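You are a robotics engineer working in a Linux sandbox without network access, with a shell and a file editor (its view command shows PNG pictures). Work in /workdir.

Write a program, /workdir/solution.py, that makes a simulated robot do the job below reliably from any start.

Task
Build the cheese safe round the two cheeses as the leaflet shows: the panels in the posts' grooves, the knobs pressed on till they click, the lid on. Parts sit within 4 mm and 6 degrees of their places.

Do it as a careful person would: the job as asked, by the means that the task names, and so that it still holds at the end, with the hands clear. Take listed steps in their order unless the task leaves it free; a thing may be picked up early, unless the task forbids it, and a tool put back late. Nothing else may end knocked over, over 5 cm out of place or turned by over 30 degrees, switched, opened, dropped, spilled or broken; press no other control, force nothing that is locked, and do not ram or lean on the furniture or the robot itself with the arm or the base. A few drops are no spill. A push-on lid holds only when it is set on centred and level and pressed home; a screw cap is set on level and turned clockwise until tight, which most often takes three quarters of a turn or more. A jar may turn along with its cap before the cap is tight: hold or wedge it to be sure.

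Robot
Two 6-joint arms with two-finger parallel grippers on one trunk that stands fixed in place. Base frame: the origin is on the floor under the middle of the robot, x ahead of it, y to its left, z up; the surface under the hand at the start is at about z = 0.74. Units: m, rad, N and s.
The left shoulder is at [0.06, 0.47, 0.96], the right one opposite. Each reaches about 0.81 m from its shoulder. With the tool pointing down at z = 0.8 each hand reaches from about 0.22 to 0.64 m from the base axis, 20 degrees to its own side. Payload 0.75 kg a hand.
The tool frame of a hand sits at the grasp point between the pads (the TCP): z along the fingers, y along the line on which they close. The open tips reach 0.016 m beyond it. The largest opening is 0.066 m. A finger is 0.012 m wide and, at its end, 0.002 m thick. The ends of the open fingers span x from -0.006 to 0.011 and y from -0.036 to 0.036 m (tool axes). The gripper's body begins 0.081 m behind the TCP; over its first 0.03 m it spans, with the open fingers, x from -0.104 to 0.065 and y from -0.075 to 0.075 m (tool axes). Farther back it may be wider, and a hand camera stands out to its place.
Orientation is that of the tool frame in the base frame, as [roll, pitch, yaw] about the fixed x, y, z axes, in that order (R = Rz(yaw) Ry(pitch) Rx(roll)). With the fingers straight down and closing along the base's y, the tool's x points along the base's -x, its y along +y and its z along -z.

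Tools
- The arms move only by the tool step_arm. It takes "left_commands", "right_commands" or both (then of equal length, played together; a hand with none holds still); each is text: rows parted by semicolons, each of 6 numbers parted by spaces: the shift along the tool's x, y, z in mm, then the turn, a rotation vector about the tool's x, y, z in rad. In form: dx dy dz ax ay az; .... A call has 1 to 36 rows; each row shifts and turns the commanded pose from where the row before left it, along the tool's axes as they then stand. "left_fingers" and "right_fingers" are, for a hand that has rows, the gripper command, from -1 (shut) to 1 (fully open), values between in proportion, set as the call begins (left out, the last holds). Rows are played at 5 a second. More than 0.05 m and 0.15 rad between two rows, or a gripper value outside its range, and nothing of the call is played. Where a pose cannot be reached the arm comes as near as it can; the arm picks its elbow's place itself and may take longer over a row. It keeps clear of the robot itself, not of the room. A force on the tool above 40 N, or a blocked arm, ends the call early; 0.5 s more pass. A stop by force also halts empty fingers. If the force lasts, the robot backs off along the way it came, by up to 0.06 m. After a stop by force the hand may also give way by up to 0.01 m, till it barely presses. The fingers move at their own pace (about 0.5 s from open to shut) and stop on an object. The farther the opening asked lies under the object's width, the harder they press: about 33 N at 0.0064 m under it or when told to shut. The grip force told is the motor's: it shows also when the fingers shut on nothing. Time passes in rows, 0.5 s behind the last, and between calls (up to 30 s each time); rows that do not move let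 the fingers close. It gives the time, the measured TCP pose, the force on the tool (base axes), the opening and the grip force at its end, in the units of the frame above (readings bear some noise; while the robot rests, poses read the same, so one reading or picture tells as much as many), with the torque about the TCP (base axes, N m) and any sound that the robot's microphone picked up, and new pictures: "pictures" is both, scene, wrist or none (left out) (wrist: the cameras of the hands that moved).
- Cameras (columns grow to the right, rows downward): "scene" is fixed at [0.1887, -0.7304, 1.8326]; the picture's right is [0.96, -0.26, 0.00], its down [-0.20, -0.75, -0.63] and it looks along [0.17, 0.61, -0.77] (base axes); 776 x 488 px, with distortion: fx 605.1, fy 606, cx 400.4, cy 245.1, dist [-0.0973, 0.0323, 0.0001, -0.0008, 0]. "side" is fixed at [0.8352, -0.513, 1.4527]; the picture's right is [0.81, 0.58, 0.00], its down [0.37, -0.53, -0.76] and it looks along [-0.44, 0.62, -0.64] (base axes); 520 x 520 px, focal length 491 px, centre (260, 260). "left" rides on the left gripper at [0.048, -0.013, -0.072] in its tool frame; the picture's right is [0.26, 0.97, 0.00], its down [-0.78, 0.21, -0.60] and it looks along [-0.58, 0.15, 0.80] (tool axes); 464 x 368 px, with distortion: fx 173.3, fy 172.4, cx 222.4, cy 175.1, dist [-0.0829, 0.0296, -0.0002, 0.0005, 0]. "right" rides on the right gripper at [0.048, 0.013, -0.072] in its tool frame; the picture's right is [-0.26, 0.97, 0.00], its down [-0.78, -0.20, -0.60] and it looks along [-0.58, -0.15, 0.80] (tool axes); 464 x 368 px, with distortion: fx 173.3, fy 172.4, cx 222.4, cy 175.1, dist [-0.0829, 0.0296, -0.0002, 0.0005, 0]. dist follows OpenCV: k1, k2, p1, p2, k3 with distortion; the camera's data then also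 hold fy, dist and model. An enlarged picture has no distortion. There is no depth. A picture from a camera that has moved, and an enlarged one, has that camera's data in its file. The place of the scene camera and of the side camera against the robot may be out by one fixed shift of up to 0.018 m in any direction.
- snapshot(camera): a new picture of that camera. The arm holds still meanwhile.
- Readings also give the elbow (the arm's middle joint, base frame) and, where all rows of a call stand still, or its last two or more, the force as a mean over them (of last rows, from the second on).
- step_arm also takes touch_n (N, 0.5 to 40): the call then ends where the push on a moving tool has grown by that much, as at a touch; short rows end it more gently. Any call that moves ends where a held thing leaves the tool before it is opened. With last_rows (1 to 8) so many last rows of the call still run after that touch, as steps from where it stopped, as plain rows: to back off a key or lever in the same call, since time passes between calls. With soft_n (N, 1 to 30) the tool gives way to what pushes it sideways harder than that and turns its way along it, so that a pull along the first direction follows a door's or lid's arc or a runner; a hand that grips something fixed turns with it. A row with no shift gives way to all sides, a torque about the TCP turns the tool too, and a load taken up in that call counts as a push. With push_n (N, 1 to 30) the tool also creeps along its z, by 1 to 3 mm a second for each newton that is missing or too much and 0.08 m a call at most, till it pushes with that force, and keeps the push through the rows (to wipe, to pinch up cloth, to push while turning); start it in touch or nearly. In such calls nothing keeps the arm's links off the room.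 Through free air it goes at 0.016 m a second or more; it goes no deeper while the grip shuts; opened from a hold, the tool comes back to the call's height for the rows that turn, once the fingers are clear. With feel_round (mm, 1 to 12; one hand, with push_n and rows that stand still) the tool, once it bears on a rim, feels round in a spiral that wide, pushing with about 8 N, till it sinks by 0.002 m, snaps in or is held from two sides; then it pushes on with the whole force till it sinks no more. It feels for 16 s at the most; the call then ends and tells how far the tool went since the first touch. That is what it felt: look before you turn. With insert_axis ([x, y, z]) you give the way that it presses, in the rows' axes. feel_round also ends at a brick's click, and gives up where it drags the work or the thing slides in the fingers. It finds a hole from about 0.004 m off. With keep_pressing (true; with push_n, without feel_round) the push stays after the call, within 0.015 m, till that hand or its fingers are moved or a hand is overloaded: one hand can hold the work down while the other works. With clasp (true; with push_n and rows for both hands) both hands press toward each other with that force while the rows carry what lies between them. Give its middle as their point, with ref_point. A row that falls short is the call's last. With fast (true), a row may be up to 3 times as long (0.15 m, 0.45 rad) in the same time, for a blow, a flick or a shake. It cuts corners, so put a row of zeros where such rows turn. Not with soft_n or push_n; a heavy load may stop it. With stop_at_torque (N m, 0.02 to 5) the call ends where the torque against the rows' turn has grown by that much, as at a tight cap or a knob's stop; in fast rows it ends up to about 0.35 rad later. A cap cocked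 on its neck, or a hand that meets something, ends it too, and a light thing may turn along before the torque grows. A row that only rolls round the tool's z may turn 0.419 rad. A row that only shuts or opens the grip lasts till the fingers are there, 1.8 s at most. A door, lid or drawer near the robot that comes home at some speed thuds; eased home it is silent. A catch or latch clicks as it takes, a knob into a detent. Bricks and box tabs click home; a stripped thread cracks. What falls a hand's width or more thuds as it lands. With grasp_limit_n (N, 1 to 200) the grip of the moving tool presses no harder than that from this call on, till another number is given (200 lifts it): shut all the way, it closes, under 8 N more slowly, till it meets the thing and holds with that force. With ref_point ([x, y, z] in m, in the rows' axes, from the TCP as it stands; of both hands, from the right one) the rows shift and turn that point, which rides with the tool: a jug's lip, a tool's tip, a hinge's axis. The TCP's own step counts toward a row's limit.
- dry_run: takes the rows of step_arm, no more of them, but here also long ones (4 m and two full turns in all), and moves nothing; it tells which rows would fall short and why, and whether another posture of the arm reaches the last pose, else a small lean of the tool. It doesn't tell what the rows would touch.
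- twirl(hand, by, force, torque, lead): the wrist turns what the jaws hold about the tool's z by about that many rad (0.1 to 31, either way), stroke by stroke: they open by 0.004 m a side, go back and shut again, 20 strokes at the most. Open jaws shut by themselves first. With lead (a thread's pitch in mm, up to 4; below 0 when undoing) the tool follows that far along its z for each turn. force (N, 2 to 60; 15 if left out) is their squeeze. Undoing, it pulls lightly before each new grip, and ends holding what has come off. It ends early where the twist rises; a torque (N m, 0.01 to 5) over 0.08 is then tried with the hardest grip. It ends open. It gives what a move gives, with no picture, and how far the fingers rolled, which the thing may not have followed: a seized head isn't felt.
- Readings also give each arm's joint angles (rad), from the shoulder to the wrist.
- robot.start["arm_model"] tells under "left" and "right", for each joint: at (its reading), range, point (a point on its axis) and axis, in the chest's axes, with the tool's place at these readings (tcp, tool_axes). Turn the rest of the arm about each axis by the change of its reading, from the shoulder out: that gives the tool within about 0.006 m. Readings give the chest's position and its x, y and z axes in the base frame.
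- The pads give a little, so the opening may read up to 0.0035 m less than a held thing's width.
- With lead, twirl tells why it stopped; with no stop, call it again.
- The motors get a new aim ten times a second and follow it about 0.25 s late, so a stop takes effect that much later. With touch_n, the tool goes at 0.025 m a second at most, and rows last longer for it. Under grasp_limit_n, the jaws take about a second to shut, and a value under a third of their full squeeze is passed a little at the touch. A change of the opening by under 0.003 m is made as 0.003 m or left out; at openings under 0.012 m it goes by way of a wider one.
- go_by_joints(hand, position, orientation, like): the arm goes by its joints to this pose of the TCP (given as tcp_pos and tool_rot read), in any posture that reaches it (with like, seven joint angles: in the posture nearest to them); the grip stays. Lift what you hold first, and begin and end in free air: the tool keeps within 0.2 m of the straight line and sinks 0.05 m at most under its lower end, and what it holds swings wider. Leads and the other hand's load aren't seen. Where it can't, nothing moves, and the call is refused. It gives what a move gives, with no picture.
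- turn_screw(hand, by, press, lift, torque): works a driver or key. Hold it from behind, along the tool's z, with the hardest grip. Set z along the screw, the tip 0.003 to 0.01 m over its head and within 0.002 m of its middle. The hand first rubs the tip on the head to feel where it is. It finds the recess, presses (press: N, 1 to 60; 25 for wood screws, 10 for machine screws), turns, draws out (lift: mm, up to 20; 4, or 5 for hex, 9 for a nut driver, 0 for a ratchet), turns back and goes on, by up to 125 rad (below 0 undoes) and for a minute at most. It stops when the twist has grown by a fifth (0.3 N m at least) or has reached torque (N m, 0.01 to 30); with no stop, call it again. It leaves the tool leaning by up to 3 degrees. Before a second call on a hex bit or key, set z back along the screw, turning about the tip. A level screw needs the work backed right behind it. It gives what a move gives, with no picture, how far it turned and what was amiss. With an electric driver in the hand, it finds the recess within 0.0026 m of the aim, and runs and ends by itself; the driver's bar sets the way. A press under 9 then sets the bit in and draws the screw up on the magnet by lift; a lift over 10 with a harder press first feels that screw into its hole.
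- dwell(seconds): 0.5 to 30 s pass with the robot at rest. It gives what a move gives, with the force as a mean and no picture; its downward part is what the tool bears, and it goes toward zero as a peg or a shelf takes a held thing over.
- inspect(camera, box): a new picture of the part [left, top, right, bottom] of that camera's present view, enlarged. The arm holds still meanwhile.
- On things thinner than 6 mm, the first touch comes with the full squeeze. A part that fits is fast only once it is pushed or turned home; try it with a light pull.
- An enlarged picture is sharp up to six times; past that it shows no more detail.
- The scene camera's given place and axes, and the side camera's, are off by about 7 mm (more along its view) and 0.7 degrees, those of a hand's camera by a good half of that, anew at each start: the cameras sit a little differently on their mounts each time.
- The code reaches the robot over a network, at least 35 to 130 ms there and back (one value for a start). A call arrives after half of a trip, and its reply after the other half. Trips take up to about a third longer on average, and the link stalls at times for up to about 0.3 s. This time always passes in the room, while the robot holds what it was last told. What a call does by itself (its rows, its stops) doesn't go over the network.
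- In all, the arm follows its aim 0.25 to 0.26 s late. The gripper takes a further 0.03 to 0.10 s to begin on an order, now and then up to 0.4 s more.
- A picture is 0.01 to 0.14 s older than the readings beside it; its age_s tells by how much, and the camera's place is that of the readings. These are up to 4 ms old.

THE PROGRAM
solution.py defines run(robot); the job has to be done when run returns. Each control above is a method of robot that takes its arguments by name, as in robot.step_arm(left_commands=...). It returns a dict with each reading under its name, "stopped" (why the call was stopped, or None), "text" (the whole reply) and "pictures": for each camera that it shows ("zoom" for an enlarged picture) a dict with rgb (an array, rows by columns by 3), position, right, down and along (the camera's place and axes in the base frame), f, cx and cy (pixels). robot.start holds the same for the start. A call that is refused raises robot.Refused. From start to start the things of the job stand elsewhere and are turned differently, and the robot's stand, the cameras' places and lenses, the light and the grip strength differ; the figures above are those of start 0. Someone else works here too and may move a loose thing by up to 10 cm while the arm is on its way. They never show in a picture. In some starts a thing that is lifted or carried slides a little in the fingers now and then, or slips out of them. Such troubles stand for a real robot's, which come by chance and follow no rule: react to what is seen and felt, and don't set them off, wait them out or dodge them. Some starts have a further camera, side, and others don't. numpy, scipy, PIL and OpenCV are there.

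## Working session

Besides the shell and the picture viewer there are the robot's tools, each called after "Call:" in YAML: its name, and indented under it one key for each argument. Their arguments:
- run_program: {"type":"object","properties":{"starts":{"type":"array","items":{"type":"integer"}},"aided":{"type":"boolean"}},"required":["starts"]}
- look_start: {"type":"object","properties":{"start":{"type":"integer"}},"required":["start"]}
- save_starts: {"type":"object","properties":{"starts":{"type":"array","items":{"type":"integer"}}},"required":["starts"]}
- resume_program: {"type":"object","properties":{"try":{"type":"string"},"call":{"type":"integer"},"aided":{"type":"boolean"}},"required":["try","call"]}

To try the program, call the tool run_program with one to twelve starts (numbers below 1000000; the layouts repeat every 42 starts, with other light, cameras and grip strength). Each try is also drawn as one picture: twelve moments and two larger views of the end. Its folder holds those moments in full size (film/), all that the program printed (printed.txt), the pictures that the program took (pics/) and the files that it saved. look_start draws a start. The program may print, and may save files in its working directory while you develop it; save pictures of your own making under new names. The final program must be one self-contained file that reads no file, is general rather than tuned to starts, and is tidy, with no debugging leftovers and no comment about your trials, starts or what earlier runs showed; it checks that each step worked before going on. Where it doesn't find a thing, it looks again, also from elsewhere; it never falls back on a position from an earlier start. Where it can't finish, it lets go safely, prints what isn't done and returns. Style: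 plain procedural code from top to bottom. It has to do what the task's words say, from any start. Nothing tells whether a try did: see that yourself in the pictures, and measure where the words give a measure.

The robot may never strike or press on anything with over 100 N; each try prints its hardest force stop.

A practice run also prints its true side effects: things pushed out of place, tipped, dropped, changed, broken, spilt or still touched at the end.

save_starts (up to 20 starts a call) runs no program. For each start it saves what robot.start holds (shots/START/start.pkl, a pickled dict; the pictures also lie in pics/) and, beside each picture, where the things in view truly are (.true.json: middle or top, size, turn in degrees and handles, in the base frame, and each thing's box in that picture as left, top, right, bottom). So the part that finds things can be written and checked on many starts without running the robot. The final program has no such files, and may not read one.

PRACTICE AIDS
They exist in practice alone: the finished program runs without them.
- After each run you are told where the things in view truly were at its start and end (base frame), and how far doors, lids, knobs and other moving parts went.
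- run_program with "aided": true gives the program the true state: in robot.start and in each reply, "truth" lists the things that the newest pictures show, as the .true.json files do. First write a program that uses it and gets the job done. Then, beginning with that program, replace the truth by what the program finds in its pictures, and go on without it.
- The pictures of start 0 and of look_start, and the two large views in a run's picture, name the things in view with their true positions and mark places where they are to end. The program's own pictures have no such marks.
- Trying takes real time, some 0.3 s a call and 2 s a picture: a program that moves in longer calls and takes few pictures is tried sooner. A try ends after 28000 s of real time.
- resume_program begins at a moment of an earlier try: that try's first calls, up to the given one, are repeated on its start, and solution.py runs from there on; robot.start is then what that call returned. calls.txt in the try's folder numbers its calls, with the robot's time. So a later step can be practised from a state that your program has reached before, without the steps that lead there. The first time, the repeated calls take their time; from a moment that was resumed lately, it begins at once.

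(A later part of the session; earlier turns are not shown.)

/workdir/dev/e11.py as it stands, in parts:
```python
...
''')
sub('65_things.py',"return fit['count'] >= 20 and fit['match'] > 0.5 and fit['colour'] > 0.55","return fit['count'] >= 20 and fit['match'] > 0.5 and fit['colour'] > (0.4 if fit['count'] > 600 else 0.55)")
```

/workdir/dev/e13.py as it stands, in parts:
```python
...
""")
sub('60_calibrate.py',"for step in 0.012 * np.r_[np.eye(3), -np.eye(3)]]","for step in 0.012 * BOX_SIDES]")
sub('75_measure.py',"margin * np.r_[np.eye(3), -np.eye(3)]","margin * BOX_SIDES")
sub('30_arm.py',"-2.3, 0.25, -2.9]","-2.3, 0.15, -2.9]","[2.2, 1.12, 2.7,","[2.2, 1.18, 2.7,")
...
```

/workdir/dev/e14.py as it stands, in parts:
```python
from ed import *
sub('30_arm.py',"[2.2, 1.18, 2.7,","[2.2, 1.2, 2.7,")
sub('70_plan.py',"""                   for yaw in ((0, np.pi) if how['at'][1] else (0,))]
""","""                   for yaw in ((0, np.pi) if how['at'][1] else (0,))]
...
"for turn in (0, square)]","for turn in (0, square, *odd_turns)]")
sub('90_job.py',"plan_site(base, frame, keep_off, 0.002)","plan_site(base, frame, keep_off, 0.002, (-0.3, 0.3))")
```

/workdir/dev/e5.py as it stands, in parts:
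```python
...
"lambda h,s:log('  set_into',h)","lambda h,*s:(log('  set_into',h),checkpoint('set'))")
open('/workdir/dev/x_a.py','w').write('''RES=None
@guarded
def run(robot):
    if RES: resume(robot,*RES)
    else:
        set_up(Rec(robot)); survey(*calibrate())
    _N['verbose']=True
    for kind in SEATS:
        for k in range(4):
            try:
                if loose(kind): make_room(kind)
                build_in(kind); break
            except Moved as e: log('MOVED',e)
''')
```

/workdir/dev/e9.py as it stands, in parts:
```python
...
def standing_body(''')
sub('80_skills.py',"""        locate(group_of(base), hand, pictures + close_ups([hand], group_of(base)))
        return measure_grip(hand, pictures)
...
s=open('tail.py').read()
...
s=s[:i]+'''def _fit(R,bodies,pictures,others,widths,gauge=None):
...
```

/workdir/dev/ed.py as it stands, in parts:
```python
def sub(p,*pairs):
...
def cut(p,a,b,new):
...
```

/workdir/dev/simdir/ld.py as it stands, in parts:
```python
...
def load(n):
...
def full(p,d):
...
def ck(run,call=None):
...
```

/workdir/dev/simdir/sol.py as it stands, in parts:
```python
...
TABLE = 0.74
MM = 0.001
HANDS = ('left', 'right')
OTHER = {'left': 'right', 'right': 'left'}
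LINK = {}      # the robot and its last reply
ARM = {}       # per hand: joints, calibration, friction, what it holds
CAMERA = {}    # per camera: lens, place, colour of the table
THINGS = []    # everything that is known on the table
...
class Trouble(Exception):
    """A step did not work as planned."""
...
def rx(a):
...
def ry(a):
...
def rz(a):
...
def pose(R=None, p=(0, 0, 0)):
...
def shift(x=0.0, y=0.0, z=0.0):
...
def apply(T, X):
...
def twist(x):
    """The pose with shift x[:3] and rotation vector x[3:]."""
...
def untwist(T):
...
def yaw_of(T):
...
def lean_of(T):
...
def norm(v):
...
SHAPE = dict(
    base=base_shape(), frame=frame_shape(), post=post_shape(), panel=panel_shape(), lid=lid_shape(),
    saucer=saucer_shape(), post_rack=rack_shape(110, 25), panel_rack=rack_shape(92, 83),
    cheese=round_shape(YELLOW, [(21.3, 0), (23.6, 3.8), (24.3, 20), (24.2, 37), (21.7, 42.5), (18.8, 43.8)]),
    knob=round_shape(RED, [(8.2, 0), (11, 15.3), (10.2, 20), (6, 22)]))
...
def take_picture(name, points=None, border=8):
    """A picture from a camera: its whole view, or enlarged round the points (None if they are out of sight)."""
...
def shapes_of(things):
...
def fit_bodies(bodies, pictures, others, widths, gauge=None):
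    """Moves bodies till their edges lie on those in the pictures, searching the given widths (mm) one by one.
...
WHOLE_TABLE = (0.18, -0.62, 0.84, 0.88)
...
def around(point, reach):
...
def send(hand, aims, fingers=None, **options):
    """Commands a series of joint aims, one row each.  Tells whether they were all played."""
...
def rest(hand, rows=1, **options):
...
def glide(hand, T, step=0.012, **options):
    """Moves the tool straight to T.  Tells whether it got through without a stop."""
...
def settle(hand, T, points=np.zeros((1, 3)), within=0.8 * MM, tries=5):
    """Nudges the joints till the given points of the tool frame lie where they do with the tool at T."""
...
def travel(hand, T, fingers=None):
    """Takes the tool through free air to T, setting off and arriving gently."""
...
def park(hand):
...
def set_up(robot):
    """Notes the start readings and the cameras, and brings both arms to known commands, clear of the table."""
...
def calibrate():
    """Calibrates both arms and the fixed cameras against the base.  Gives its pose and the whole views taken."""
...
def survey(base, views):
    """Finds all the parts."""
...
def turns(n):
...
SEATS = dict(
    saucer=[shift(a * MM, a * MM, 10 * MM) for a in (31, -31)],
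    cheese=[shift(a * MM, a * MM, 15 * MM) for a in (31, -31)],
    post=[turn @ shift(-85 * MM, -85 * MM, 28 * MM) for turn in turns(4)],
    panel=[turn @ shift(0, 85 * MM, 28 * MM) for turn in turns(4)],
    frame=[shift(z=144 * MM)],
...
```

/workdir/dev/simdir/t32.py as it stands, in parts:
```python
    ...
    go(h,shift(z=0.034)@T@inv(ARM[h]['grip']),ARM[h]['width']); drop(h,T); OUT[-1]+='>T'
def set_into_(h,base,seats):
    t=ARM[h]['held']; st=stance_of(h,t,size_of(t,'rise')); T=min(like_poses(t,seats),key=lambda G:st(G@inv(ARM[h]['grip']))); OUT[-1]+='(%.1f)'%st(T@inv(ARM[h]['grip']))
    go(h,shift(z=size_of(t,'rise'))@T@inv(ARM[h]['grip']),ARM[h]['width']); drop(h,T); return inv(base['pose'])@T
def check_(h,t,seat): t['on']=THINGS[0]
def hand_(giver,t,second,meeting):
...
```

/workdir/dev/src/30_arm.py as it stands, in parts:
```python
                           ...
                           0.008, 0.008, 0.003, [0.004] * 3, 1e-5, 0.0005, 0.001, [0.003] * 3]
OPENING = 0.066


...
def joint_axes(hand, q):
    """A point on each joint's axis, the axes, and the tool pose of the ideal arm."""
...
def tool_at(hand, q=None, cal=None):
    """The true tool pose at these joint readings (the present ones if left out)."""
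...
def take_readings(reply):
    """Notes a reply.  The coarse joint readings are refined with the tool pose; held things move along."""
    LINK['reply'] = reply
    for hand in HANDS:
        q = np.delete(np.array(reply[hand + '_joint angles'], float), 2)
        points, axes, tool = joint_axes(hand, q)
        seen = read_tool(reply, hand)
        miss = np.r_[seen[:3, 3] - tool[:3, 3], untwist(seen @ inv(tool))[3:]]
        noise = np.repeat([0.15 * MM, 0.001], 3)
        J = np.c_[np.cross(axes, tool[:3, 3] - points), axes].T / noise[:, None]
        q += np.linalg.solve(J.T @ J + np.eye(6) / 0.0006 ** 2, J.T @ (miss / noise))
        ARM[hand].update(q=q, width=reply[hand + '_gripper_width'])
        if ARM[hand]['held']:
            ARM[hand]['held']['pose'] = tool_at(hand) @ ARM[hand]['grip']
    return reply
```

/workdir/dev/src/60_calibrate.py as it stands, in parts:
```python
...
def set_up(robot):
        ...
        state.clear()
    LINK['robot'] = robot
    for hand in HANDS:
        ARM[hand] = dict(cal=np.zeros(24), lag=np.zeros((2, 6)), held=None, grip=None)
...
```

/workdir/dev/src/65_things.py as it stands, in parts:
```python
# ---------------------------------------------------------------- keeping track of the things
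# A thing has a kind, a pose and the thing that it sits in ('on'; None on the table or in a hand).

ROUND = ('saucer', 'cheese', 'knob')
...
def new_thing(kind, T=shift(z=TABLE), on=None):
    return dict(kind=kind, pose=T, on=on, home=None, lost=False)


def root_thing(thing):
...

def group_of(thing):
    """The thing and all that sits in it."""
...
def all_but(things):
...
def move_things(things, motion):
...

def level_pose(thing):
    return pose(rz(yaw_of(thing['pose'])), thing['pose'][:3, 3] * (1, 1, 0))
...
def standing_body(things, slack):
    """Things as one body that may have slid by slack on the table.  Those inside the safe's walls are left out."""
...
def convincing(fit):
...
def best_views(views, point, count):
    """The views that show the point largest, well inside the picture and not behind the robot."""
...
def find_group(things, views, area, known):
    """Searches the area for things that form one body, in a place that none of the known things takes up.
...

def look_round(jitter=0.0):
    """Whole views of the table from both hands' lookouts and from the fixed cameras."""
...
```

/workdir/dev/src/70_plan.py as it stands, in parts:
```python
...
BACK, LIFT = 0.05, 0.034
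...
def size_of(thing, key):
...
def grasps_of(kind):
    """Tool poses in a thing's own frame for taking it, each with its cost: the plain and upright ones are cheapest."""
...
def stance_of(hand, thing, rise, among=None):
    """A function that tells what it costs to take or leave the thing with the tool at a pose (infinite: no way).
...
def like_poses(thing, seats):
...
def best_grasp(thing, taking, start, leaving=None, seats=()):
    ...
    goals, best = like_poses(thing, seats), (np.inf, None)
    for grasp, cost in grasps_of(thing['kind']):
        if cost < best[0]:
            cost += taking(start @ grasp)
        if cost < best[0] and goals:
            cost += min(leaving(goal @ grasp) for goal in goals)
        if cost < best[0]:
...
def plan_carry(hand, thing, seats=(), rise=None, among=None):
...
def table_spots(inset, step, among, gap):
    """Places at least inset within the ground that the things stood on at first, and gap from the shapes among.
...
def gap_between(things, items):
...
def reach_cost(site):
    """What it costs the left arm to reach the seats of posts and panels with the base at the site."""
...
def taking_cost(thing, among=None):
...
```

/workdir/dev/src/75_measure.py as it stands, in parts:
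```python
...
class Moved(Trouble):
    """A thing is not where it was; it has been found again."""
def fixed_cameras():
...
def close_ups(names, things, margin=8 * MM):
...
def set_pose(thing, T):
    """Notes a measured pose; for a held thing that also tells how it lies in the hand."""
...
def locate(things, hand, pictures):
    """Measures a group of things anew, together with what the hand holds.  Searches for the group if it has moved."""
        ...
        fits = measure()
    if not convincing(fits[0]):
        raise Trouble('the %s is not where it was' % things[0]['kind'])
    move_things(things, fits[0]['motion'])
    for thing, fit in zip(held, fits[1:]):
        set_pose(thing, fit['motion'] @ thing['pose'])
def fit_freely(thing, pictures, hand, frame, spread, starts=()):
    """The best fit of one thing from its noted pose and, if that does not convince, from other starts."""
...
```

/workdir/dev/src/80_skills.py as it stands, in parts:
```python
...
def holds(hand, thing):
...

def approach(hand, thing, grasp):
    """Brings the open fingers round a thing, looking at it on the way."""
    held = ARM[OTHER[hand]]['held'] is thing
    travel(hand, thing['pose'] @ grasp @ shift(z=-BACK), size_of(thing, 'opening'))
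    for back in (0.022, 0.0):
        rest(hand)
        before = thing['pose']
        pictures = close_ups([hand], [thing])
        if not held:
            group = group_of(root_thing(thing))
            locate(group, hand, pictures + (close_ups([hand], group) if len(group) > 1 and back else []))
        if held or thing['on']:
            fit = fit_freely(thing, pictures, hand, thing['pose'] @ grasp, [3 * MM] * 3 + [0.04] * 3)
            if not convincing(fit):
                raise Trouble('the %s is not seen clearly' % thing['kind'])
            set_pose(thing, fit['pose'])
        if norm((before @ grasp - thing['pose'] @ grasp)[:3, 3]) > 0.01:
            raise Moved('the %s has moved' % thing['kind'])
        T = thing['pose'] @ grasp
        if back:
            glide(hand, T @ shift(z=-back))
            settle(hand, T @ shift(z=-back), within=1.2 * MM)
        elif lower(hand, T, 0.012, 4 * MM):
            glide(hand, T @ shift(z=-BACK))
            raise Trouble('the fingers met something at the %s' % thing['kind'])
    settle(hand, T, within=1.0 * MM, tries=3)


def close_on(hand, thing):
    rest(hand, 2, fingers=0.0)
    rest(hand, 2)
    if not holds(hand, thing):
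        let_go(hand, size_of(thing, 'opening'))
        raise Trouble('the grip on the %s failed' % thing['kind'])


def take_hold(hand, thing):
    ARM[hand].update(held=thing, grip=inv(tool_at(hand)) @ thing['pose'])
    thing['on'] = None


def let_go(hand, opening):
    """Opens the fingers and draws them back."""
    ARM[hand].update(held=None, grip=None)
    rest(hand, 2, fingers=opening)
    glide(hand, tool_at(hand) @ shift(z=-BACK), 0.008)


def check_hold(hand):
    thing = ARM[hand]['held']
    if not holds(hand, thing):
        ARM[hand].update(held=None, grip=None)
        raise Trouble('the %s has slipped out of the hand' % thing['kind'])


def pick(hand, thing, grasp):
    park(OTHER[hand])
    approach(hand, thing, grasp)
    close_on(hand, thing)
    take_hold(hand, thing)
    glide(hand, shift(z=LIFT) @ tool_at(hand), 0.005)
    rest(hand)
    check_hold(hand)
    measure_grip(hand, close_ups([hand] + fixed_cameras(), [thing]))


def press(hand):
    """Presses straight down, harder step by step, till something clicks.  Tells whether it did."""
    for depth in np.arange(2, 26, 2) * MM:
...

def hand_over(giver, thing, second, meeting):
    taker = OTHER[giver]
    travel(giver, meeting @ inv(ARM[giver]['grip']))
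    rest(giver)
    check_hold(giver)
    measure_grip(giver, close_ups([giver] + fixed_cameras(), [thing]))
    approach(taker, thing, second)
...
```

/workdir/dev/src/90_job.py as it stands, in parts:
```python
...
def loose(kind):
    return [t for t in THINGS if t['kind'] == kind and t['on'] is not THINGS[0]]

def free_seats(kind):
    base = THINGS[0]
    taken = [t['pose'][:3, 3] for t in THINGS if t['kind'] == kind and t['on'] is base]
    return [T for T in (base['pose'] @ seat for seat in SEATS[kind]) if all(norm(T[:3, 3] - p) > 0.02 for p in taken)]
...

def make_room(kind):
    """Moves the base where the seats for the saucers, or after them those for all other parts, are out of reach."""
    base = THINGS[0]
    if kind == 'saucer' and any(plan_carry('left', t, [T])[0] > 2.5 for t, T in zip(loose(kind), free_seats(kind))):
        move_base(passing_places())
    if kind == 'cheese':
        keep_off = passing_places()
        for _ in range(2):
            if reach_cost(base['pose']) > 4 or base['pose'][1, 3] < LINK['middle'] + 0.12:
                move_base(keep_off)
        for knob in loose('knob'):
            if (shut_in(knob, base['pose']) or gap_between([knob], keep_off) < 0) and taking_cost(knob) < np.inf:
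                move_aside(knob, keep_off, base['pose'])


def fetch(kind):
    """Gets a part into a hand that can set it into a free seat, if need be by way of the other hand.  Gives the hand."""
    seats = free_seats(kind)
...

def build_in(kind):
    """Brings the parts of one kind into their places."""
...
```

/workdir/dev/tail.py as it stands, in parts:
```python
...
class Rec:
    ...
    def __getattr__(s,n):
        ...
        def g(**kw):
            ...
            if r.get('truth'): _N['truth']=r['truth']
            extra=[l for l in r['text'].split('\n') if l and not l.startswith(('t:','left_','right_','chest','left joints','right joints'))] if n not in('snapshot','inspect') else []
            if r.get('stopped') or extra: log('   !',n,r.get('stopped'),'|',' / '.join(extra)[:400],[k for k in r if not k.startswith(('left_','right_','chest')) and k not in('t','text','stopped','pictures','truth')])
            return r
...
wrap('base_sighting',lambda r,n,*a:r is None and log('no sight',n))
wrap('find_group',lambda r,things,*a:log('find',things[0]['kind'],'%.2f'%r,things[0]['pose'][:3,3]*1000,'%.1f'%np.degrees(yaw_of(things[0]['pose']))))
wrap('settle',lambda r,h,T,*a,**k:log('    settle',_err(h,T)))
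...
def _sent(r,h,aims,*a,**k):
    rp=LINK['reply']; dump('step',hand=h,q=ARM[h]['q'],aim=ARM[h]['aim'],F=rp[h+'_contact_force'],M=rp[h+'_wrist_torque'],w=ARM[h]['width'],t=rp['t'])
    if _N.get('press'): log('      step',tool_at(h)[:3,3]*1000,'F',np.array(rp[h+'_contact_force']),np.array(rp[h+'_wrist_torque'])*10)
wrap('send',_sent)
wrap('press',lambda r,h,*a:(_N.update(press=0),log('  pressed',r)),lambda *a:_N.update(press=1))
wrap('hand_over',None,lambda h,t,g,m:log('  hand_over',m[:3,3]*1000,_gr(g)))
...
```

```bash
cd /workdir/dev && cat > e20.py <<'EOF'
from ed import *
sub('30_arm.py',"""    LINK['reply'] = reply
""","""    LINK['reply'] = reply
    LINK['heard'] += str(reply.get('heard', ''))
""","OPENING = 0.066\n","STIFFNESS = np.array([50, 265, 227, 12, 37, 10])    # N m / rad\nOPENING = 0.066\n")
sub('60_calibrate.py',"    LINK['robot'] = robot\n","    LINK.update(robot=robot, heard='', site=None)\n")
sub('65_things.py',"""# A thing has a kind, a pose and the thing that it sits in ('on'; None on the table or in a hand).
""","""# A thing has a kind, a pose and the thing that it sits in ('on'; None on the table or in a hand).  Also noted:
# whether it is seated in the safe, its slot in a rack ('home'), whether it is lost, and the grasps that failed on it.
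""","""    return dict(kind=kind, pose=T, on=on, home=None, lost=False)
""","""    return dict(kind=kind, pose=T, on=on, seated=False, home=on and (on, inv(level_pose(on)) @ shift(z=-TABLE) @ T),
                lost=False, failed=[])
""","""def group_of(thing):""","""def holder_of(thing):
    return next((hand for hand in HANDS if ARM[hand]['held'] is thing), None)


def group_of(thing):""",
"""def look_round(jitter=0.0):""","""def in_place(things, views):
    \"\"\"Whether one of the views shows the things where they are noted, or none of them shows that place at all.\"\"\"
    shown = False
    for view in best_views(views, things[0]['pose'][:3, 3], 3)[::-1]:
        fit, = fit_bodies([standing_body(things, 4 * MM)], [view], shapes_of(all_but(things)), (4, 2.5, 1.5, 1))
        if convincing(fit):
            return True
        shown |= fit['count'] >= 30
    return not shown


def take_stock(names):
    \"\"\"Looks with these cameras whether anything on the table has moved, and notes where to.  Gives what has.\"\"\"
    views, moved = [take_picture(name) for name in names], []
    for thing in [t for t in THINGS if not (t['on'] or t['lost'] or holder_of(t))]:
        group, before = group_of(thing), thing['pose']
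        if not in_place(group, views) and find_group(group, views, around(before[:3, 3], 0.13), all_but(group)):
            if np.abs(outline_gap(thing, before)) > 0.012:
                moved.append(thing)
            else:
                move_things(group, before @ inv(thing['pose']))
    return moved


def look_round(jitter=0.0):""")
sub('65_things.py',"            if np.abs(outline_gap(thing, before)) > 0.012:","            if displacement(thing, before) > 0.012:",
"def level_pose(thing):","""def displacement(thing, T):
    \"\"\"How far the thing's corners lie from the nearest ones of a like thing at the pose T.\"\"\"
    corners = SHAPE[thing['kind']]['corners']
    return norm(apply(thing['pose'], corners)[:, None] - apply(T, corners)).min(1).max()


def level_pose(thing):""")
sub('70_plan.py',"""    for grasp, cost in grasps_of(thing['kind']):
        if cost < best[0]:
            cost += taking(start @ grasp)
""","""    for grasp, cost in grasps_of(thing['kind']):
        cost += 0.6 * sum(np.abs(grasp - failed).max() < 0.4 for failed in thing['failed'])
        if cost < best[0]:
            cost += taking(start @ grasp)
""")
sub('75_measure.py',"""    for hand in HANDS:
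        if ARM[hand]['held'] is thing:
            ARM[hand]['grip'] = inv(tool_at(hand)) @ T
""","""    for hand in HANDS:
        if ARM[hand]['held'] is thing:
            ARM[hand]['grip'] = inv(tool_at(hand)) @ T


def watch_table(hand):
    \"\"\"Makes sure that the table still looks as it did when the hand's way was planned.\"\"\"
    moved = take_stock([hand] + fixed_cameras())
    if moved:
        raise Moved('the %s has moved' % moved[0]['kind'])
""")
cut('80_skills.py',"def approach(hand","def close_on",'''def approach(hand, thing, grasp):
    """Brings the open fingers round a thing, looking at it on the way."""
    held = holder_of(thing)
    travel(hand, thing['pose'] @ grasp @ shift(z=-BACK), size_of(thing, 'opening'))
    for back in (0.022, 0.0):
        rest(hand)
        if back and not held:
            watch_table(hand)
        before = thing['pose']
        pictures = close_ups([hand], [thing])
        if not held:
            group = group_of(root_thing(thing))
            locate(group, hand, pictures + (close_ups([hand], group) if len(group) > 1 and back else []))
        if held or thing['on']:
            fit = fit_freely(thing, pictures, hand, thing['pose'] @ grasp, [3 * MM] * 3 + [0.04] * 3)
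            if not convincing(fit):
                thing['lost'] = not held
                raise Trouble('the %s is not seen clearly' % thing['kind'])
            set_pose(thing, fit['pose'])
        if norm((before @ grasp - thing['pose'] @ grasp)[:3, 3]) > 0.01:
            raise Moved('the %s has moved' % thing['kind'])
        T = thing['pose'] @ grasp
        if back:
            glide(hand, T @ shift(z=-back))
            settle(hand, T @ shift(z=-back), within=1.2 * MM)
        elif lower(hand, T, 0.012, 4 * MM):
            glide(hand, T @ shift(z=-BACK))
            thing['failed'].append(grasp)
            raise Trouble('the fingers met something at the %s' % thing['kind'])
    settle(hand, T, within=1.0 * MM, tries=3)


''')
cut('80_skills.py',"def close_on","def hand_over",'''def close_on(hand, thing):
    rest(hand, 2, fingers=0.0)
    rest(hand, 2)
    if not holds(hand, thing):
        thing['failed'].append(inv(thing['pose']) @ tool_at(hand))
        let_go(hand, size_of(thing, 'opening'))
        raise Trouble('the grip on the %s failed' % thing['kind'])


def take_hold(hand, thing):
    ARM[hand].update(held=thing, grip=inv(tool_at(hand)) @ thing['pose'])
    thing.update(on=None, seated=False)


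def let_go(hand, opening):
    """Opens the fingers and draws them back."""
    ARM[hand].update(held=None, grip=None)
    rest(hand, 2, fingers=opening)
    glide(hand, tool_at(hand) @ shift(z=-BACK), 0.008)


def check_hold(hand):
    """Lets the arm come to rest and makes sure that the hand still holds its thing."""
    thing = ARM[hand]['held']
    rest(hand)
    if not holds(hand, thing) and ARM[hand]['width'] < size_of(thing, 'width') / 2:
        ARM[hand].update(held=None, grip=None)
        thing['lost'] = True
        raise Trouble('the %s has slipped out of the hand' % thing['kind'])


def pick(hand, thing, grasp):
    park(OTHER[hand])
    approach(hand, thing, grasp)
    close_on(hand, thing)
    take_hold(hand, thing)
    glide(hand, shift(z=LIFT) @ tool_at(hand), 0.005)
    check_hold(hand)
    measure_grip(hand, close_ups([hand] + fixed_cameras(), [thing]))


def best_goal(hand, places, rise):
    """Of the held thing's poses in these places, the cost of the one that suits the grip best, and that pose."""
    stance = stance_of(hand, ARM[hand]['held'], rise)
    goals = [(stance(T @ inv(ARM[hand]['grip'])), T) for T in like_poses(ARM[hand]['held'], places)]
    return min(goals, key=lambda goal: goal[0], default=(np.inf, None))


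def set_into(hand, holder, seats, rise, entry):
    """Sets the held thing into the one of the holder's seats that suits the grip best, and lets go.  Gives the seat.

    The thing is brought rise above it and starts to enter it entry above it.
    """
    thing = ARM[hand]['held']
    cost, goal = best_goal(hand, seats, rise)
    if cost == np.inf:
        raise Trouble('the %s cannot be set in with this grip' % thing['kind'])
    seat = inv(holder['pose']) @ goal
    tool = lambda height: shift(z=height) @ holder['pose'] @ seat @ inv(ARM[hand]['grip'])
    ends = lambda: apply(ARM[hand]['grip'], size_of(thing, 'ends'))

    def look():
        check_hold(hand)
        there = [thing, new_thing(thing['kind'], holder['pose'] @ seat)] if rise < 0.1 else [thing]
        pictures = close_ups([hand] + fixed_cameras(), there, 0.015)
        measure_grip(hand, pictures)
        locate(group_of(holder), hand, pictures + close_ups([hand], group_of(holder)))

    travel(hand, tool(rise))
    look()
    for _ in range(3):
        glide(hand, tool(entry + 4 * MM), 0.005)
        settle(hand, tool(entry + 4 * MM), ends(), 1.2 * MM)
        look()
        settle(hand, tool(entry + 4 * MM), ends())
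        if lower(hand, tool(0)) < (5 if thing['kind'] == 'knob' else 3) * MM:
            check_hold(hand)
            let_go(hand, size_of(thing, 'opening'))
            thing.update(pose=holder['pose'] @ seat, on=holder)
            return seat
    glide(hand, tool(rise), 0.005)
    raise Trouble('the %s does not go into its place' % thing['kind'])


def check_seat(hand, thing, seat):
    """Measures a part that has been let go and notes it as seated if it sits right."""
    base = THINGS[0]
    thing['seated'] = False
    rest(hand)
    pictures = close_ups([hand] + fixed_cameras(), [thing], 0.015)
    locate(group_of(base), hand, pictures + close_ups([hand], group_of(base)))
    fit = fit_freely(thing, pictures, hand, thing['pose'], [3 * MM] * 3 + [0.05] * 3)
    thing.update(pose=fit['pose'], lost=not convincing(fit))
    miss = untwist(inv(base['pose'] @ seat) @ fit['pose'])
    if thing['lost'] or norm(miss[:2]) > 3.5 * MM or abs(miss[2]) > 3.5 * MM or norm(miss[3:]) > 0.095:
        raise Trouble('the %s does not sit right' % thing['kind'])
    thing.update(pose=base['pose'] @ seat @ twist(miss * (1, 1, 0, 0, 0, 0) * (thing['kind'] in ('saucer', 'cheese'))), seated=True)


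def clicked():
    return 'snap' in LINK['heard'] or 'click' in LINK['heard']


def press_home(hand, knob):
    """Presses a knob straight down with the shut fingertips, harder step by step, till it clicks."""
    grasp = plan_carry(hand, knob)[1]
    R = (tool_at(hand) if grasp is None else knob['pose'] @ grasp)[:3, :3]
    tip = np.array([2.5 - 5.5 * np.clip(R[2, 0] / 0.15, -1, 1), 0, 16]) * MM
    T = pose(R, apply(knob['pose'], np.array([0, 0, 23 * MM])) - R @ tip)
    travel(hand, shift(z=0.015) @ T, 0.0)
    glide(hand, shift(z=5 * MM) @ T, 0.004)
    settle(hand, shift(z=5 * MM) @ T, tip[None])
    glide(hand, T, 0.003, learn=False)
    points, axes, tool = joint_axes(hand, ARM[hand]['q'])
    start, per_newton = ARM[hand]['aim'], -np.cross(axes, apply(tool, tip) - points)[:, 2] / STIFFNESS
    for force in range(4, 64, 4):
        if not send(hand, [start + force * per_newton] * 2) or clicked() or LINK['reply'][hand + '_contact_force'][2] > 35:
            break
    glide(hand, shift(z=0.035) @ T, 0.008, learn=False)
    rest(hand, 2, fingers=size_of(knob, 'opening'))


def set_down(hand, T):
    """Stands the held thing on the table at T."""
    thing = ARM[hand]['held']
    T = best_goal(hand, [T], LIFT)[1]
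    tool = lambda height: shift(z=height) @ T @ inv(ARM[hand]['grip'])
    travel(hand, tool(LIFT))
    check_hold(hand)
    measure_grip(hand, close_ups([hand], [thing]))
    watch_table(hand)
    glide(hand, tool(8 * MM), 0.006)
    if lower(hand, tool(-1 * MM), 5 * MM) > 8 * MM:
        glide(hand, tool(LIFT), 0.006)
        raise Trouble('the %s met something on its way down' % thing['kind'])
    check_hold(hand)
    thing['pose'] = pose(rz(yaw_of(thing['pose'])), (*thing['pose'][:2, 3], TABLE))
    let_go(hand, size_of(thing, 'opening'))
    rest(hand)
    locate([thing], hand, close_ups([hand], [thing]))


''')
sub('80_skills.py',"""    rest(giver)
    check_hold(giver)
""","""    check_hold(giver)
""")
sub('75_measure.py',"""    if not convincing(fits[0]):
        raise Trouble('the %s is not where it was' % things[0]['kind'])
""","""    if not convincing(fits[0]):
        things[0]['lost'] = True
        raise Trouble('the %s is not where it was' % things[0]['kind'])
""")
sub('90_job.py',"t['kind'] == kind and t['on'] is not THINGS[0]]","t['kind'] == kind and not t['seated']]",
"t['kind'] == kind and t['on'] is base]","t['kind'] == kind and t['seated']]")
cut('90_job.py',"def make_room","def fetch",'''def make_room(kind):
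    """Moves the base where the seats for the saucers, or after them those for all other parts, are out of reach."""
    base = THINGS[0]
    if kind == 'saucer' and any(plan_carry('left', t, [T])[0] > 2.5 for t, T in zip(loose(kind), free_seats(kind))):
        move_base(passing_places())
    if kind in ('cheese', 'post', 'panel') and (LINK['site'] is None or displacement(base, LINK['site']) > 0.03):
        keep_off = passing_places()
        for _ in range(2):
            if reach_cost(base['pose']) > 4 or base['pose'][1, 3] < LINK['middle'] + 0.12:
                move_base(keep_off)
        for knob in loose('knob'):
            if (shut_in(knob, base['pose']) or gap_between([knob], keep_off) < 0) and taking_cost(knob) < np.inf:
                move_aside(knob, keep_off, base['pose'])
        LINK['site'] = base['pose']


''')
cut('90_job.py',"def build_in",None,'''def put_in(hand):
    """Sets the held part into its place in the safe and checks it."""
    thing = ARM[hand]['held']
    LINK['heard'] = ''
    seat = set_into(hand, THINGS[0], free_seats(thing['kind']), size_of(thing, 'rise'), size_of(thing, 'entry'))
    check_seat(hand, thing, seat)
    for _ in range(3):
        if thing['kind'] == 'knob' and not clicked():
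            press_home(hand, thing)
            check_seat(hand, thing, seat)
    thing['clicked'] = clicked()


def put_away(hand):
    """Sets the held thing back into its rack, or on a free spot of the table nearby."""
    thing = ARM[hand]['held']
    if thing['home']:
        rack, slot = thing['home']
        return set_into(hand, rack, [rack['pose'] @ slot], LIFT, 17 * MM)
    half = np.abs(SHAPE[thing['kind']]['corners'][:, :2]).max()
    spots, room = table_spots(0.6 * half - 0.018, 0.012, shapes_of(all_but([thing])), half + 0.01)
    liking = norm(spots - thing['pose'][:3, 3]) + 8 * np.maximum(0, half + 0.04 - room)
    for spot in spots[np.argsort(liking)[:300]]:
        for turn in (0, 0.2, -0.2, 0.4, -0.4) if half > 0.05 else (0,):
            T = pose(rz(yaw_of(thing['pose']) + turn), spot)
            if gap_between([new_thing(thing['kind'], T)], shapes_of(all_but([thing]))) > 8 * MM and best_goal(hand, [T], LIFT)[0] < 3:
                return set_down(hand, T)
    raise Trouble('there is no room to set the %s down' % thing['kind'])


def recover(kind, again):
    """Sorts things out after a step has failed.  A held part is kept if it can go straight in and again is true."""
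    for hand in HANDS:
        if ARM[hand]['held']:
            check_hold(hand)
    take_stock(list(CAMERA))
    for hand in HANDS:
        thing = ARM[hand]['held']
        if thing and not (again and thing['kind'] == kind and best_goal(hand, free_seats(kind), size_of(thing, 'rise'))[0] < np.inf):
            put_away(hand)
    for thing in THINGS:
        if thing['lost']:
            find_again(thing)


def build_in(kind):
    """Brings the parts of one kind into their places, sorting things out and trying again where a step fails."""
    failures = 0
    while loose(kind):
        try:
            if failures:
                recover(kind, failures < 3)
            hand = next((hand for hand in HANDS if ARM[hand]['held']), None)
            if hand is None:
                make_room(kind)
                hand = fetch(kind)
            put_in(hand)
            failures = 0
        except (Trouble, LINK['robot'].Refused) as trouble:
            failures += 1
            if failures > 8:
                raise
            print('Trying again: %s.' % trouble)
''')
open('/workdir/dev/src/85_recover.py','w').write('''# ---------------------------------------------------------------- finding what was lost

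LYING = dict(post=[ry(np.pi / 2)], panel=[rx(np.pi / 2)], cheese=[np.eye(3), ry(np.pi / 2)],
             knob=[np.eye(3), ry(1.39), ry(np.pi)], saucer=[np.eye(3), ry(np.pi)])


def find_again(thing):
    """Searches for a thing that has fallen or is not where it was: first nearby, then on the whole table."""
    group, last = group_of(thing), thing['pose']
    views = []
    for jitter in (0.0, 0.05, -0.04):
        views += look_round(jitter)
        found = []
        if thing['home']:
            rack, slot = thing['home']
            thing['pose'] = rack['pose'] @ slot
            fit, = fit_bodies([standing_body([thing], 3 * MM)], best_views(views, thing['pose'][:3, 3], 5), shapes_of(all_but([thing])), (4, 2.5, 1.5, 1))
            if convincing(fit):
                thing.update(on=rack, lost=False)
                return
        for area in (around(last[:3, 3], 0.15), WHOLE_TABLE):
            for R in LYING.get(thing['kind'], [np.eye(3)]):
                T = pose(rz(yaw_of(last)) @ R, (*last[:2, 3], TABLE - (SHAPE[thing['kind']]['corners'] @ R.T)[:, 2].min()))
                move_things(group, T @ inv(thing['pose']))
                found.append((find_group(group, views, area, all_but(group)), thing['pose']))
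            merit, T = max(found, key=lambda entry: entry[0])
            if merit:
                move_things(group, T @ inv(thing['pose']))
                thing.update(on=None, lost=False)
                return
    raise Trouble('the %s is not found' % thing['kind'])
''')
EOF
python e20.py && cat a.txt b.txt | cut -c1-260
```

```text
0 Lsa17 Lsa17 Lfr0>T slide0(0.51,0.17) slide0(0.52,0.32) Lkn0>T Rch15>T Lch0 Rch15>T Lch0 Lpo0 Lpo0 Lpo0 Lpo15(0.3) Lpa22 Lpa22 Rpa55>H15 Lpa30(1.1) Lfr0 Lkn0 Lkn0 Lkn15 Lkn42 Rli30>T Lli0 37s
2 Lsa17 Lsa17 Lfr0>T slide0(0.50,0.24) slide0(0.50,0.40) Lkn0>T Rch15>T Lch0 Rch15>T Lch0 Lpo0 Lpo0 Lpo0 Lpo0 Lpa15 Lpa15 Lpa22 Rpa55>H15 Lfr0 Lkn0 Lkn0 Lkn15 Lkn30 Rli30>T Lli0 43s
4 Lsa17 Lsa17 Lfr0>T Lkn22>T slide0(0.53,0.24) slide0(0.50,0.47) Lch15 Rch15>T Lch0 Lpo0 Lpo0 Lpo0 Lpo0(0.5) Lpa15 Lpa22 Rpa55>H15 Lpa30(0.4) Lfr0 Lkn0 Lkn0 Lkn0 Lkn0 Rli30>T Lli0 33s
6 Lsa17 Lsa17 Lfr0>T slide0(0.49,0.35) Lkn0>T Lkn15>T Rch15>T Lch0 Rch30>T Lch0 Lpo0 Lpo0 Lpo0 Lpo0 Lpa15 Lpa22 Rpa55>H15 Lpa30(0.4) Lfr0 Lkn0 Lkn0 Lkn0 Lkn30(0.2) Rli30>T Lli0 39s
1 Lsa17 Lsa17 Lfr0>T Lkn15>T slide0(0.47,0.37) Lkn0>T Rch36>T Lch0 Rch36>T Lch0 Lpo0 Lpo0 Lpo0 Lpo0(0.4) Lpa0 Lpa15 Lpa15 Lpa15 Lfr0 Lkn0 Lkn0 Lkn15 Lkn30 Rli30>T Lli30 57s
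3 Lsa17 Lsa17 Lfr0>T Lkn15>T slide0(0.50,0.29) Lkn0>T Rch15>T Lch0 Rch0>T Lch0 Lpo0 Lpo0 Lpo0 Lpo15 Rpa55>H15 Rpa55>H15 Lpa30(0.4) Rpa35>H30(0.4) Lfr0 Lkn0 Lkn0 Lkn0 Lkn15 Rli15>T Lli0 49s
5 Lsa17 Lsa17 Lfr0>T Lkn30>T Lkn0>T slide0(0.47,0.22) Rch0>T Lch0 Rch0>T Lch0 Lpo0 Lpo0 Lpo0 Lpo15 Lpa22 Rpa55>H15 Rpa55>H15 Lpa30(0.5) Lfr0 Lkn0 Lkn0 Lkn0 Lkn42 Rli15>T Lli0 43s
```

```bash
cd /workdir/dev && cat > e21.py <<'EOF'
from ed import *
sub('65_things.py',"""    return dict(kind=kind, pose=T, on=on, seated=False, home=on and (on, inv(level_pose(on)) @ shift(z=-TABLE) @ T),
                lost=False, failed=[])
""","""    return dict(kind=kind, pose=T, on=on, seated=False, home=on and (on, inv(on['pose']) @ T), lost=False, failed=[])
""")
sub('80_skills.py',"    if not holds(hand, thing) and ARM[hand]['width'] < size_of(thing, 'width') / 2:","    if ARM[hand]['width'] < 1.2 * MM:")
sub('90_job.py',"return set_into(hand, rack, [rack['pose'] @ slot], LIFT, 17 * MM)","return set_into(hand, rack, [rack['pose'] @ slot @ turn for turn in turns(4 if thing['kind'] == 'post' else 1)], LIFT, 17 * MM)")
s=open('tail.py').read()
s=s.replace("wrap('press',lambda r,h,*a:(_N.update(press=0),log('  pressed',r)),lambda *a:_N.update(press=1))","""wrap('press_home',lambda r,h,*a:(_N.update(press=0),log('  pressed',LINK['heard'])),lambda *a:_N.update(press=1))
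wrap('take_stock',lambda r,*a:r and log('  STOCK moved',[(t['kind'],t['pose'][:3,3]*1000) for t in r]))
wrap('recover',None,lambda *a:checkpoint('recover'))
wrap('find_again',lambda r,t:log('  FOUND',t['kind'],t['pose'][:3,3]*1000,'lean %.0f'%np.degrees(lean_of(t['pose']))),lambda t:log('  find_again',t['kind']))
wrap('put_away',None,lambda h:log('  put_away',h))
_print=print
def print(*a,**k):
    if 'file' in k: return _print(*a,**k)
    log('PRINT',*a)
    if not str(a[0]).startswith('Trying'): _print(*a)""")
s=s.replace("if _N.get('press'): log('      step',tool_at(h)[:3,3]*1000,'F',np.array(rp[h+'_contact_force']),np.array(rp[h+'_wrist_torque'])*10)","if _N.get('press'): log('      step',tool_at(h)[:3,3]*1000,'F',np.array(rp[h+'_contact_force']),'w %.1f'%(ARM[h]['width']*1000))")
s=s.replace("""extra=[l for l in r['text'].split('\\n') if l and not l.startswith(('t:','left_','right_','chest','left joints','right joints'))]""","""extra=[l for l in r['text'].split('\\n') if l and not l.startswith(('t:','left_','right_','chest','left joints','right joints'))]""")
s=s.replace(""",[k for k in r if not k.startswith(('left_','right_','chest')) and k not in('t','text','stopped','pictures','truth')])""",")")
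s=s.replace("lambda r,things,*a:log('find',","lambda r,things,*a:log('   find',")
open('tail.py','w').write(s)
open('x_a.py','w').write('''RES=None
@guarded
def run(robot):
    if RES: resume(robot,*RES)
    else:
        set_up(Rec(robot)); survey(*calibrate())
    _N['verbose']=True
    for kind in SEATS:
        build_in(kind)
    checkpoint('built')
    for h in HANDS: park(h)
    print('DONE',[t.get('clicked') for t in THINGS if t['kind']=='knob'])
''')
s=open('t32.py').read()
s=s.replace("def set_into_(h,base,seats):","def set_into_(h,base,seats,rise,entry):").replace("def check_(h,t,seat): t['on']=THINGS[0]","def check_(h,t,seat): t.update(on=THINGS[0],seated=True)\ndef recover_(*a): raise KeyError(sys.exc_info())\nsol.clicked=lambda:True")
open('t32.py','w').write(s)
EOF
python e21.py; cd ..; python dev/build.py x_a.py; python -c "
import ast,sys
ast.parse(open('solution.py').read())"; python -m pyflakes dev/sol.py 2>&1 | head; df -h /workdir | tail -1; du -sh runs; cat dev/off.py | head -40
```

```text
2188 lines
python3.13: No module named pyflakes
/dev/vda        252G  3.4G   78G   5% /
1.8G	runs
from ld import *
L=pickle.load(open('/workdir/dev/states/layouts.pkl','rb'))
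ST=pickle.load(open('/workdir/dev/states/1.pkl','rb'))[0]
def setup(s):
    restore(ST); sol.THINGS[:]=copy.deepcopy(L[s])
    for h in HANDS: ARM[h]['cal']=np.zeros(24); ARM[h]['q']=joints_for(h,PARK[h])
    base=THINGS[0]['pose']; ground=corners_of(THINGS)[:,:2]; LINK['ground']=ConvexHull(ground).equations; LINK['middle']=base[1,3]
    near=ground[np.abs(ground[:,1]-base[1,3])<0.12,0].max()
    ROOM['leaflet']=box_shape((0,-0.25,-0.05),(0.3,0.4,0.4))[0],pose(ry(0.3),(max(near+0.025,0.66),base[1,3],TABLE))
def draw(title=''):
    im=np.full((330,640,3),255,np.uint8); P=lambda X:np.c_[(0.75-X[:,1])*530,(0.8-X[:,0])*530].astype(np.int32)
    for t in THINGS:
        c=cv2.convexHull(P(corners_of([t]))); cv2.polylines(im,[c],True,dict(base=(0,0,0),frame=(0,120,200),lid=(0,150,0),panel=(0,200,0),knob=(0,0,255),saucer=(0,0,180),cheese=(0,200,200)).get(t['kind'],(120,120,120)),1)
    cv2.putText(im,title,(5,15),0,.5,(0,0,0)); return im
```

```bash
cd /workdir/dev && cat ld.py && ls ../runs/015_start5/ck* ../runs/015_start2/ck* | head -8; free -m
```

```text
import sys,pickle,glob,copy,cv2,numpy as np,time
sys.path.insert(0,'/workdir/dev')
import sol
from sol import *
from mont import montage
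np.set_printoptions(linewidth=200,suppress=True,precision=2)
def rundir(n): return sorted(glob.glob('/workdir/runs/%s'%n if '_start' in n else '/workdir/runs/*_start%s'%n))[-1]
def load(n):
    d=rundir(n); f=open(d+'/dump.pkl','rb'); out=[]
    while True:
        try: e=pickle.load(f); e['dir']=d; out.append(e)
        except (EOFError,pickle.UnpicklingError): return out
def restore(st):
    st=copy.deepcopy(st)
    for k in ('ARM','CAMERA','ROOM'): getattr(sol,k).clear(); getattr(sol,k).update(st[k])
    sol.THINGS[:]=st['THINGS']
def full(p,d):
    p=dict(p); p['rgb']=cv2.imread('%s/p%04d.png'%(d,p['id']))[:,:,::-1].copy(); p['blurred']={}
    p['robot']=list(zip([FINGER,FINGER,PALM,FOREARM,UPPER_ARM]*2,p['robot'])); return p
def overlay(p,items,others=(),sc=1,im=None,col=(255,255,0)):
    im=cv2.resize(p['rgb'][:,:,::-1],None,fx=sc,fy=sc,interpolation=cv2.INTER_CUBIC).copy() if im is None else im
    if items:
        X,uv,n,t=edge_samples(list(items),p,list(others),3000)
        for u in (uv+.5)*sc-.5: cv2.circle(im,(int(round(u[0]*16)),int(round(u[1]*16))),9,col,-1,cv2.LINE_AA,4)
    return im
def wire(p,shape,T,im,sc=1,col=(0,255,255)):
    for u in (pixels(p['lens'],apply(inv(p['pose'])@T,shape['points']))+.5)*sc-.5:
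        if abs(u).max()<5000: cv2.circle(im,(int(round(u[0]*16)),int(round(u[1]*16))),9,col,-1,cv2.LINE_AA,4)
def ck(run,call=None):
    fs=sorted(glob.glob(rundir(run)+'/ck*.pkl'),key=lambda f:int(f.split('ck')[-1][:-4])); st=pickle.load(open(rundir(run)+'/ck%d.pkl'%call if call else fs[-1],'rb')); restore(st); LINK.update(st['LINK']); return st
../runs/015_start2/ck122.pkl
../runs/015_start2/ck137.pkl
../runs/015_start2/ck157.pkl
../runs/015_start2/ck172.pkl
../runs/015_start2/ck295.pkl
../runs/015_start5/ck1003.pkl
../runs/015_start5/ck1022.pkl
../runs/015_start5/ck1096.pkl
               total        used        free      shared  buff/cache   available
Mem:            3984         447        3512          13         253        3537
Swap:              0           0           0
```

```bash
cd /workdir/dev && cat > t44.py <<'EOF'
from ld import *
for run,c in (('015_start5',123),('015_start2',122),('015_start0',125)):
    D=load(run); ck(run,c)
    for t in THINGS: t.update(seated=False,failed=[],lost=False)
    P=[full(e['pic'],e['dir']) for e in D if e['tag']=='pic' and e['call']<=c]
    fixed=[p for p in P if p['name'] in('scene','side') and p['lens']['dist'] is not None or p['name']=='side' and abs(p['lens']['f'][0]-491)<40][-len(fixed_cameras()):]
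    hand=[p for p in P if p['name']=='left' and p['lens']['dist'] is not None][-2]
    print(run,[(p['name'],p['id']) for p in fixed])
    for v in fixed+[hand]:
        out=[]
        for t in [t for t in THINGS if not t['on']]:
            g=group_of(t); fit,=fit_bodies([standing_body(g,4*MM)],[v],shapes_of(all_but(g)),(4,2.5,1.5,1))
            out.append('%s%s %d/%.2f/%.2f'%('' if convincing(fit) else '!',t['kind'][:3],fit['count'],fit['match'],fit['colour']))
        print('  ',v['name'],' '.join(out))
    for views in (fixed[:1],fixed+[hand]):
        it=iter(views); sol.take_picture=lambda n:next(it)
        t0=time.process_time(); print('  none',[t['kind'] for t in take_stock(range(len(views)))],time.process_time()-t0)
        res=[]
        for t in [t for t in THINGS if not t['on']]:
            g=group_of(t); T0=t['pose']; move_things(g,shift(0.03,-0.04)); it=iter(views); keep=[s['pose'] for s in THINGS]
            m=take_stock(range(len(views))); res.append('%s:%s%.0f'%(t['kind'][:3],'' if len(m)==1 else '[%d]'%len(m),norm(t['pose'][:3,3]-T0[:3,3])*1000))
            for s,T in zip(THINGS,keep): s['pose']=T
            move_things(g,shift(-0.03,0.04))
        print('  ',' '.join(res))
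EOF
python t44.py
```

```text
015_start5 [('scene', 122), ('side', 123)]
   scene bas 209/0.85/0.68 fra 184/0.90/0.97 lid 80/0.90/0.96 pan 87/0.79/0.81 pos 277/0.76/0.97 sau 31/0.88/0.95 sau 33/0.82/0.96 che 38/0.91/1.00 che 25/0.92/1.00 kno 24/0.89/1.00 !kno 19/0.91/0.89 kno 25/0.89/1.00 !kno 0/0.00/0.00
   side bas 453/0.80/0.73 fra 387/0.87/1.00 lid 134/0.72/0.86 pan 455/0.72/0.68 pos 494/0.82/0.95 sau 83/0.84/1.00 sau 68/0.86/0.99 che 40/0.91/0.97 !che 18/0.77/0.45 kno 38/0.88/1.00 kno 38/0.91/1.00 kno 37/0.87/1.00 kno 33/0.87/1.00
   left bas 204/0.82/0.72 fra 282/0.90/1.00 !lid 0/0.00/0.00 !pan 0/0.00/0.00 pos 61/0.82/0.91 sau 61/0.79/0.97 sau 25/0.82/1.00 !che 0/0.00/0.00 !che 0/0.00/0.00 !kno 0/0.00/0.00 kno 30/0.90/1.00 kno 25/0.89/1.00 !kno 0/0.00/0.00
  none [] 0.12975670900000003
   bas:[0]50 fra:2 lid:0 pan:[0]50 pos:19 sau:3 sau:[0]50 che:1 che:[0]50 kno:[0]50 kno:[0]50 kno:[0]50 kno:[0]50
  none [] 0.14323625699999987
   bas:0 fra:1 lid:1 pan:4 pos:1 sau:1 sau:1 che:1 che:[0]50 kno:1 kno:[0]50 kno:2 kno:1
015_start2 [('scene', 122)]
   scene bas 426/0.82/0.71 fra 255/0.91/0.99 lid 178/0.89/0.98 pan 598/0.78/0.78 pos 464/0.83/0.95 sau 37/0.87/1.00 sau 38/0.81/0.97 che 40/0.92/0.94 che 40/0.91/0.88 kno 35/0.88/1.00 kno 33/0.89/1.00 kno 32/0.88/1.00 !kno 18/0.76/0.37
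   left bas 371/0.74/0.65 fra 272/0.88/0.98 lid 87/0.71/0.95 pan 48/0.72/0.91 pos 332/0.71/0.91 sau 43/0.69/0.99 sau 41/0.57/1.00 !che 0/0.00/0.00 !che 0/0.00/0.00 kno 27/0.83/1.00 !kno 0/0.00/0.00 !kno 0/0.00/0.00 !kno 0/0.00/0.00
  none [] 0.16153780399999995
   bas:1 fra:0 lid:1 pan:1 pos:[0]50 sau:2 sau:2 che:1 che:1 kno:0 kno:1 kno:[0]50 kno:[0]50
  none [] 0.16569176399999996
   bas:0 fra:0 lid:1 pan:1 pos:[0]50 sau:1 sau:2 che:1 che:1 kno:0 kno:1 kno:[0]50 kno:[0]50
015_start0 [('scene', 124), ('side', 125)]
   scene bas 418/0.83/0.73 fra 244/0.92/1.00 lid 152/0.88/0.99 pan 635/0.77/0.84 pos 354/0.79/0.92 sau 38/0.82/0.96 sau 22/0.84/0.95 che 40/0.92/1.00 che 40/0.92/0.99 kno 34/0.90/1.00 kno 35/0.90/1.00 kno 32/0.90/1.00 kno 33/0.89/1.00
   side bas 469/0.86/0.72 fra 262/0.91/0.99 lid 193/0.86/0.96 pan 661/0.79/0.85 pos 580/0.84/0.92 sau 40/0.84/0.93 sau 41/0.88/0.96 che 40/0.91/0.94 che 40/0.90/0.90 kno 37/0.90/1.00 kno 36/0.90/1.00 kno 39/0.90/1.00 kno 40/0.91/1.00
   left bas 341/0.80/0.68 fra 262/0.90/1.00 lid 90/0.77/0.91 !pan 0/0.00/0.00 pos 319/0.78/0.88 sau 41/0.79/1.00 sau 41/0.77/0.98 !che 0/0.00/0.00 !che 0/0.00/0.00 !kno 0/0.00/0.00 !kno 0/0.00/0.00 !kno 14/0.90/0.95 kno 26/0.88/1.00
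  none [] 0.15661255199999857
   bas:1 fra:1 lid:1 pan:0 pos:2 sau:1 sau:[0]50 che:1 che:1 kno:1 kno:1 kno:1 kno:0
  none [] 0.15320318800000265
   bas:1 fra:0 lid:2 pan:0 pos:[0]50 sau:1 sau:1 che:1 che:1 kno:1 kno:1 kno:1 kno:0
```

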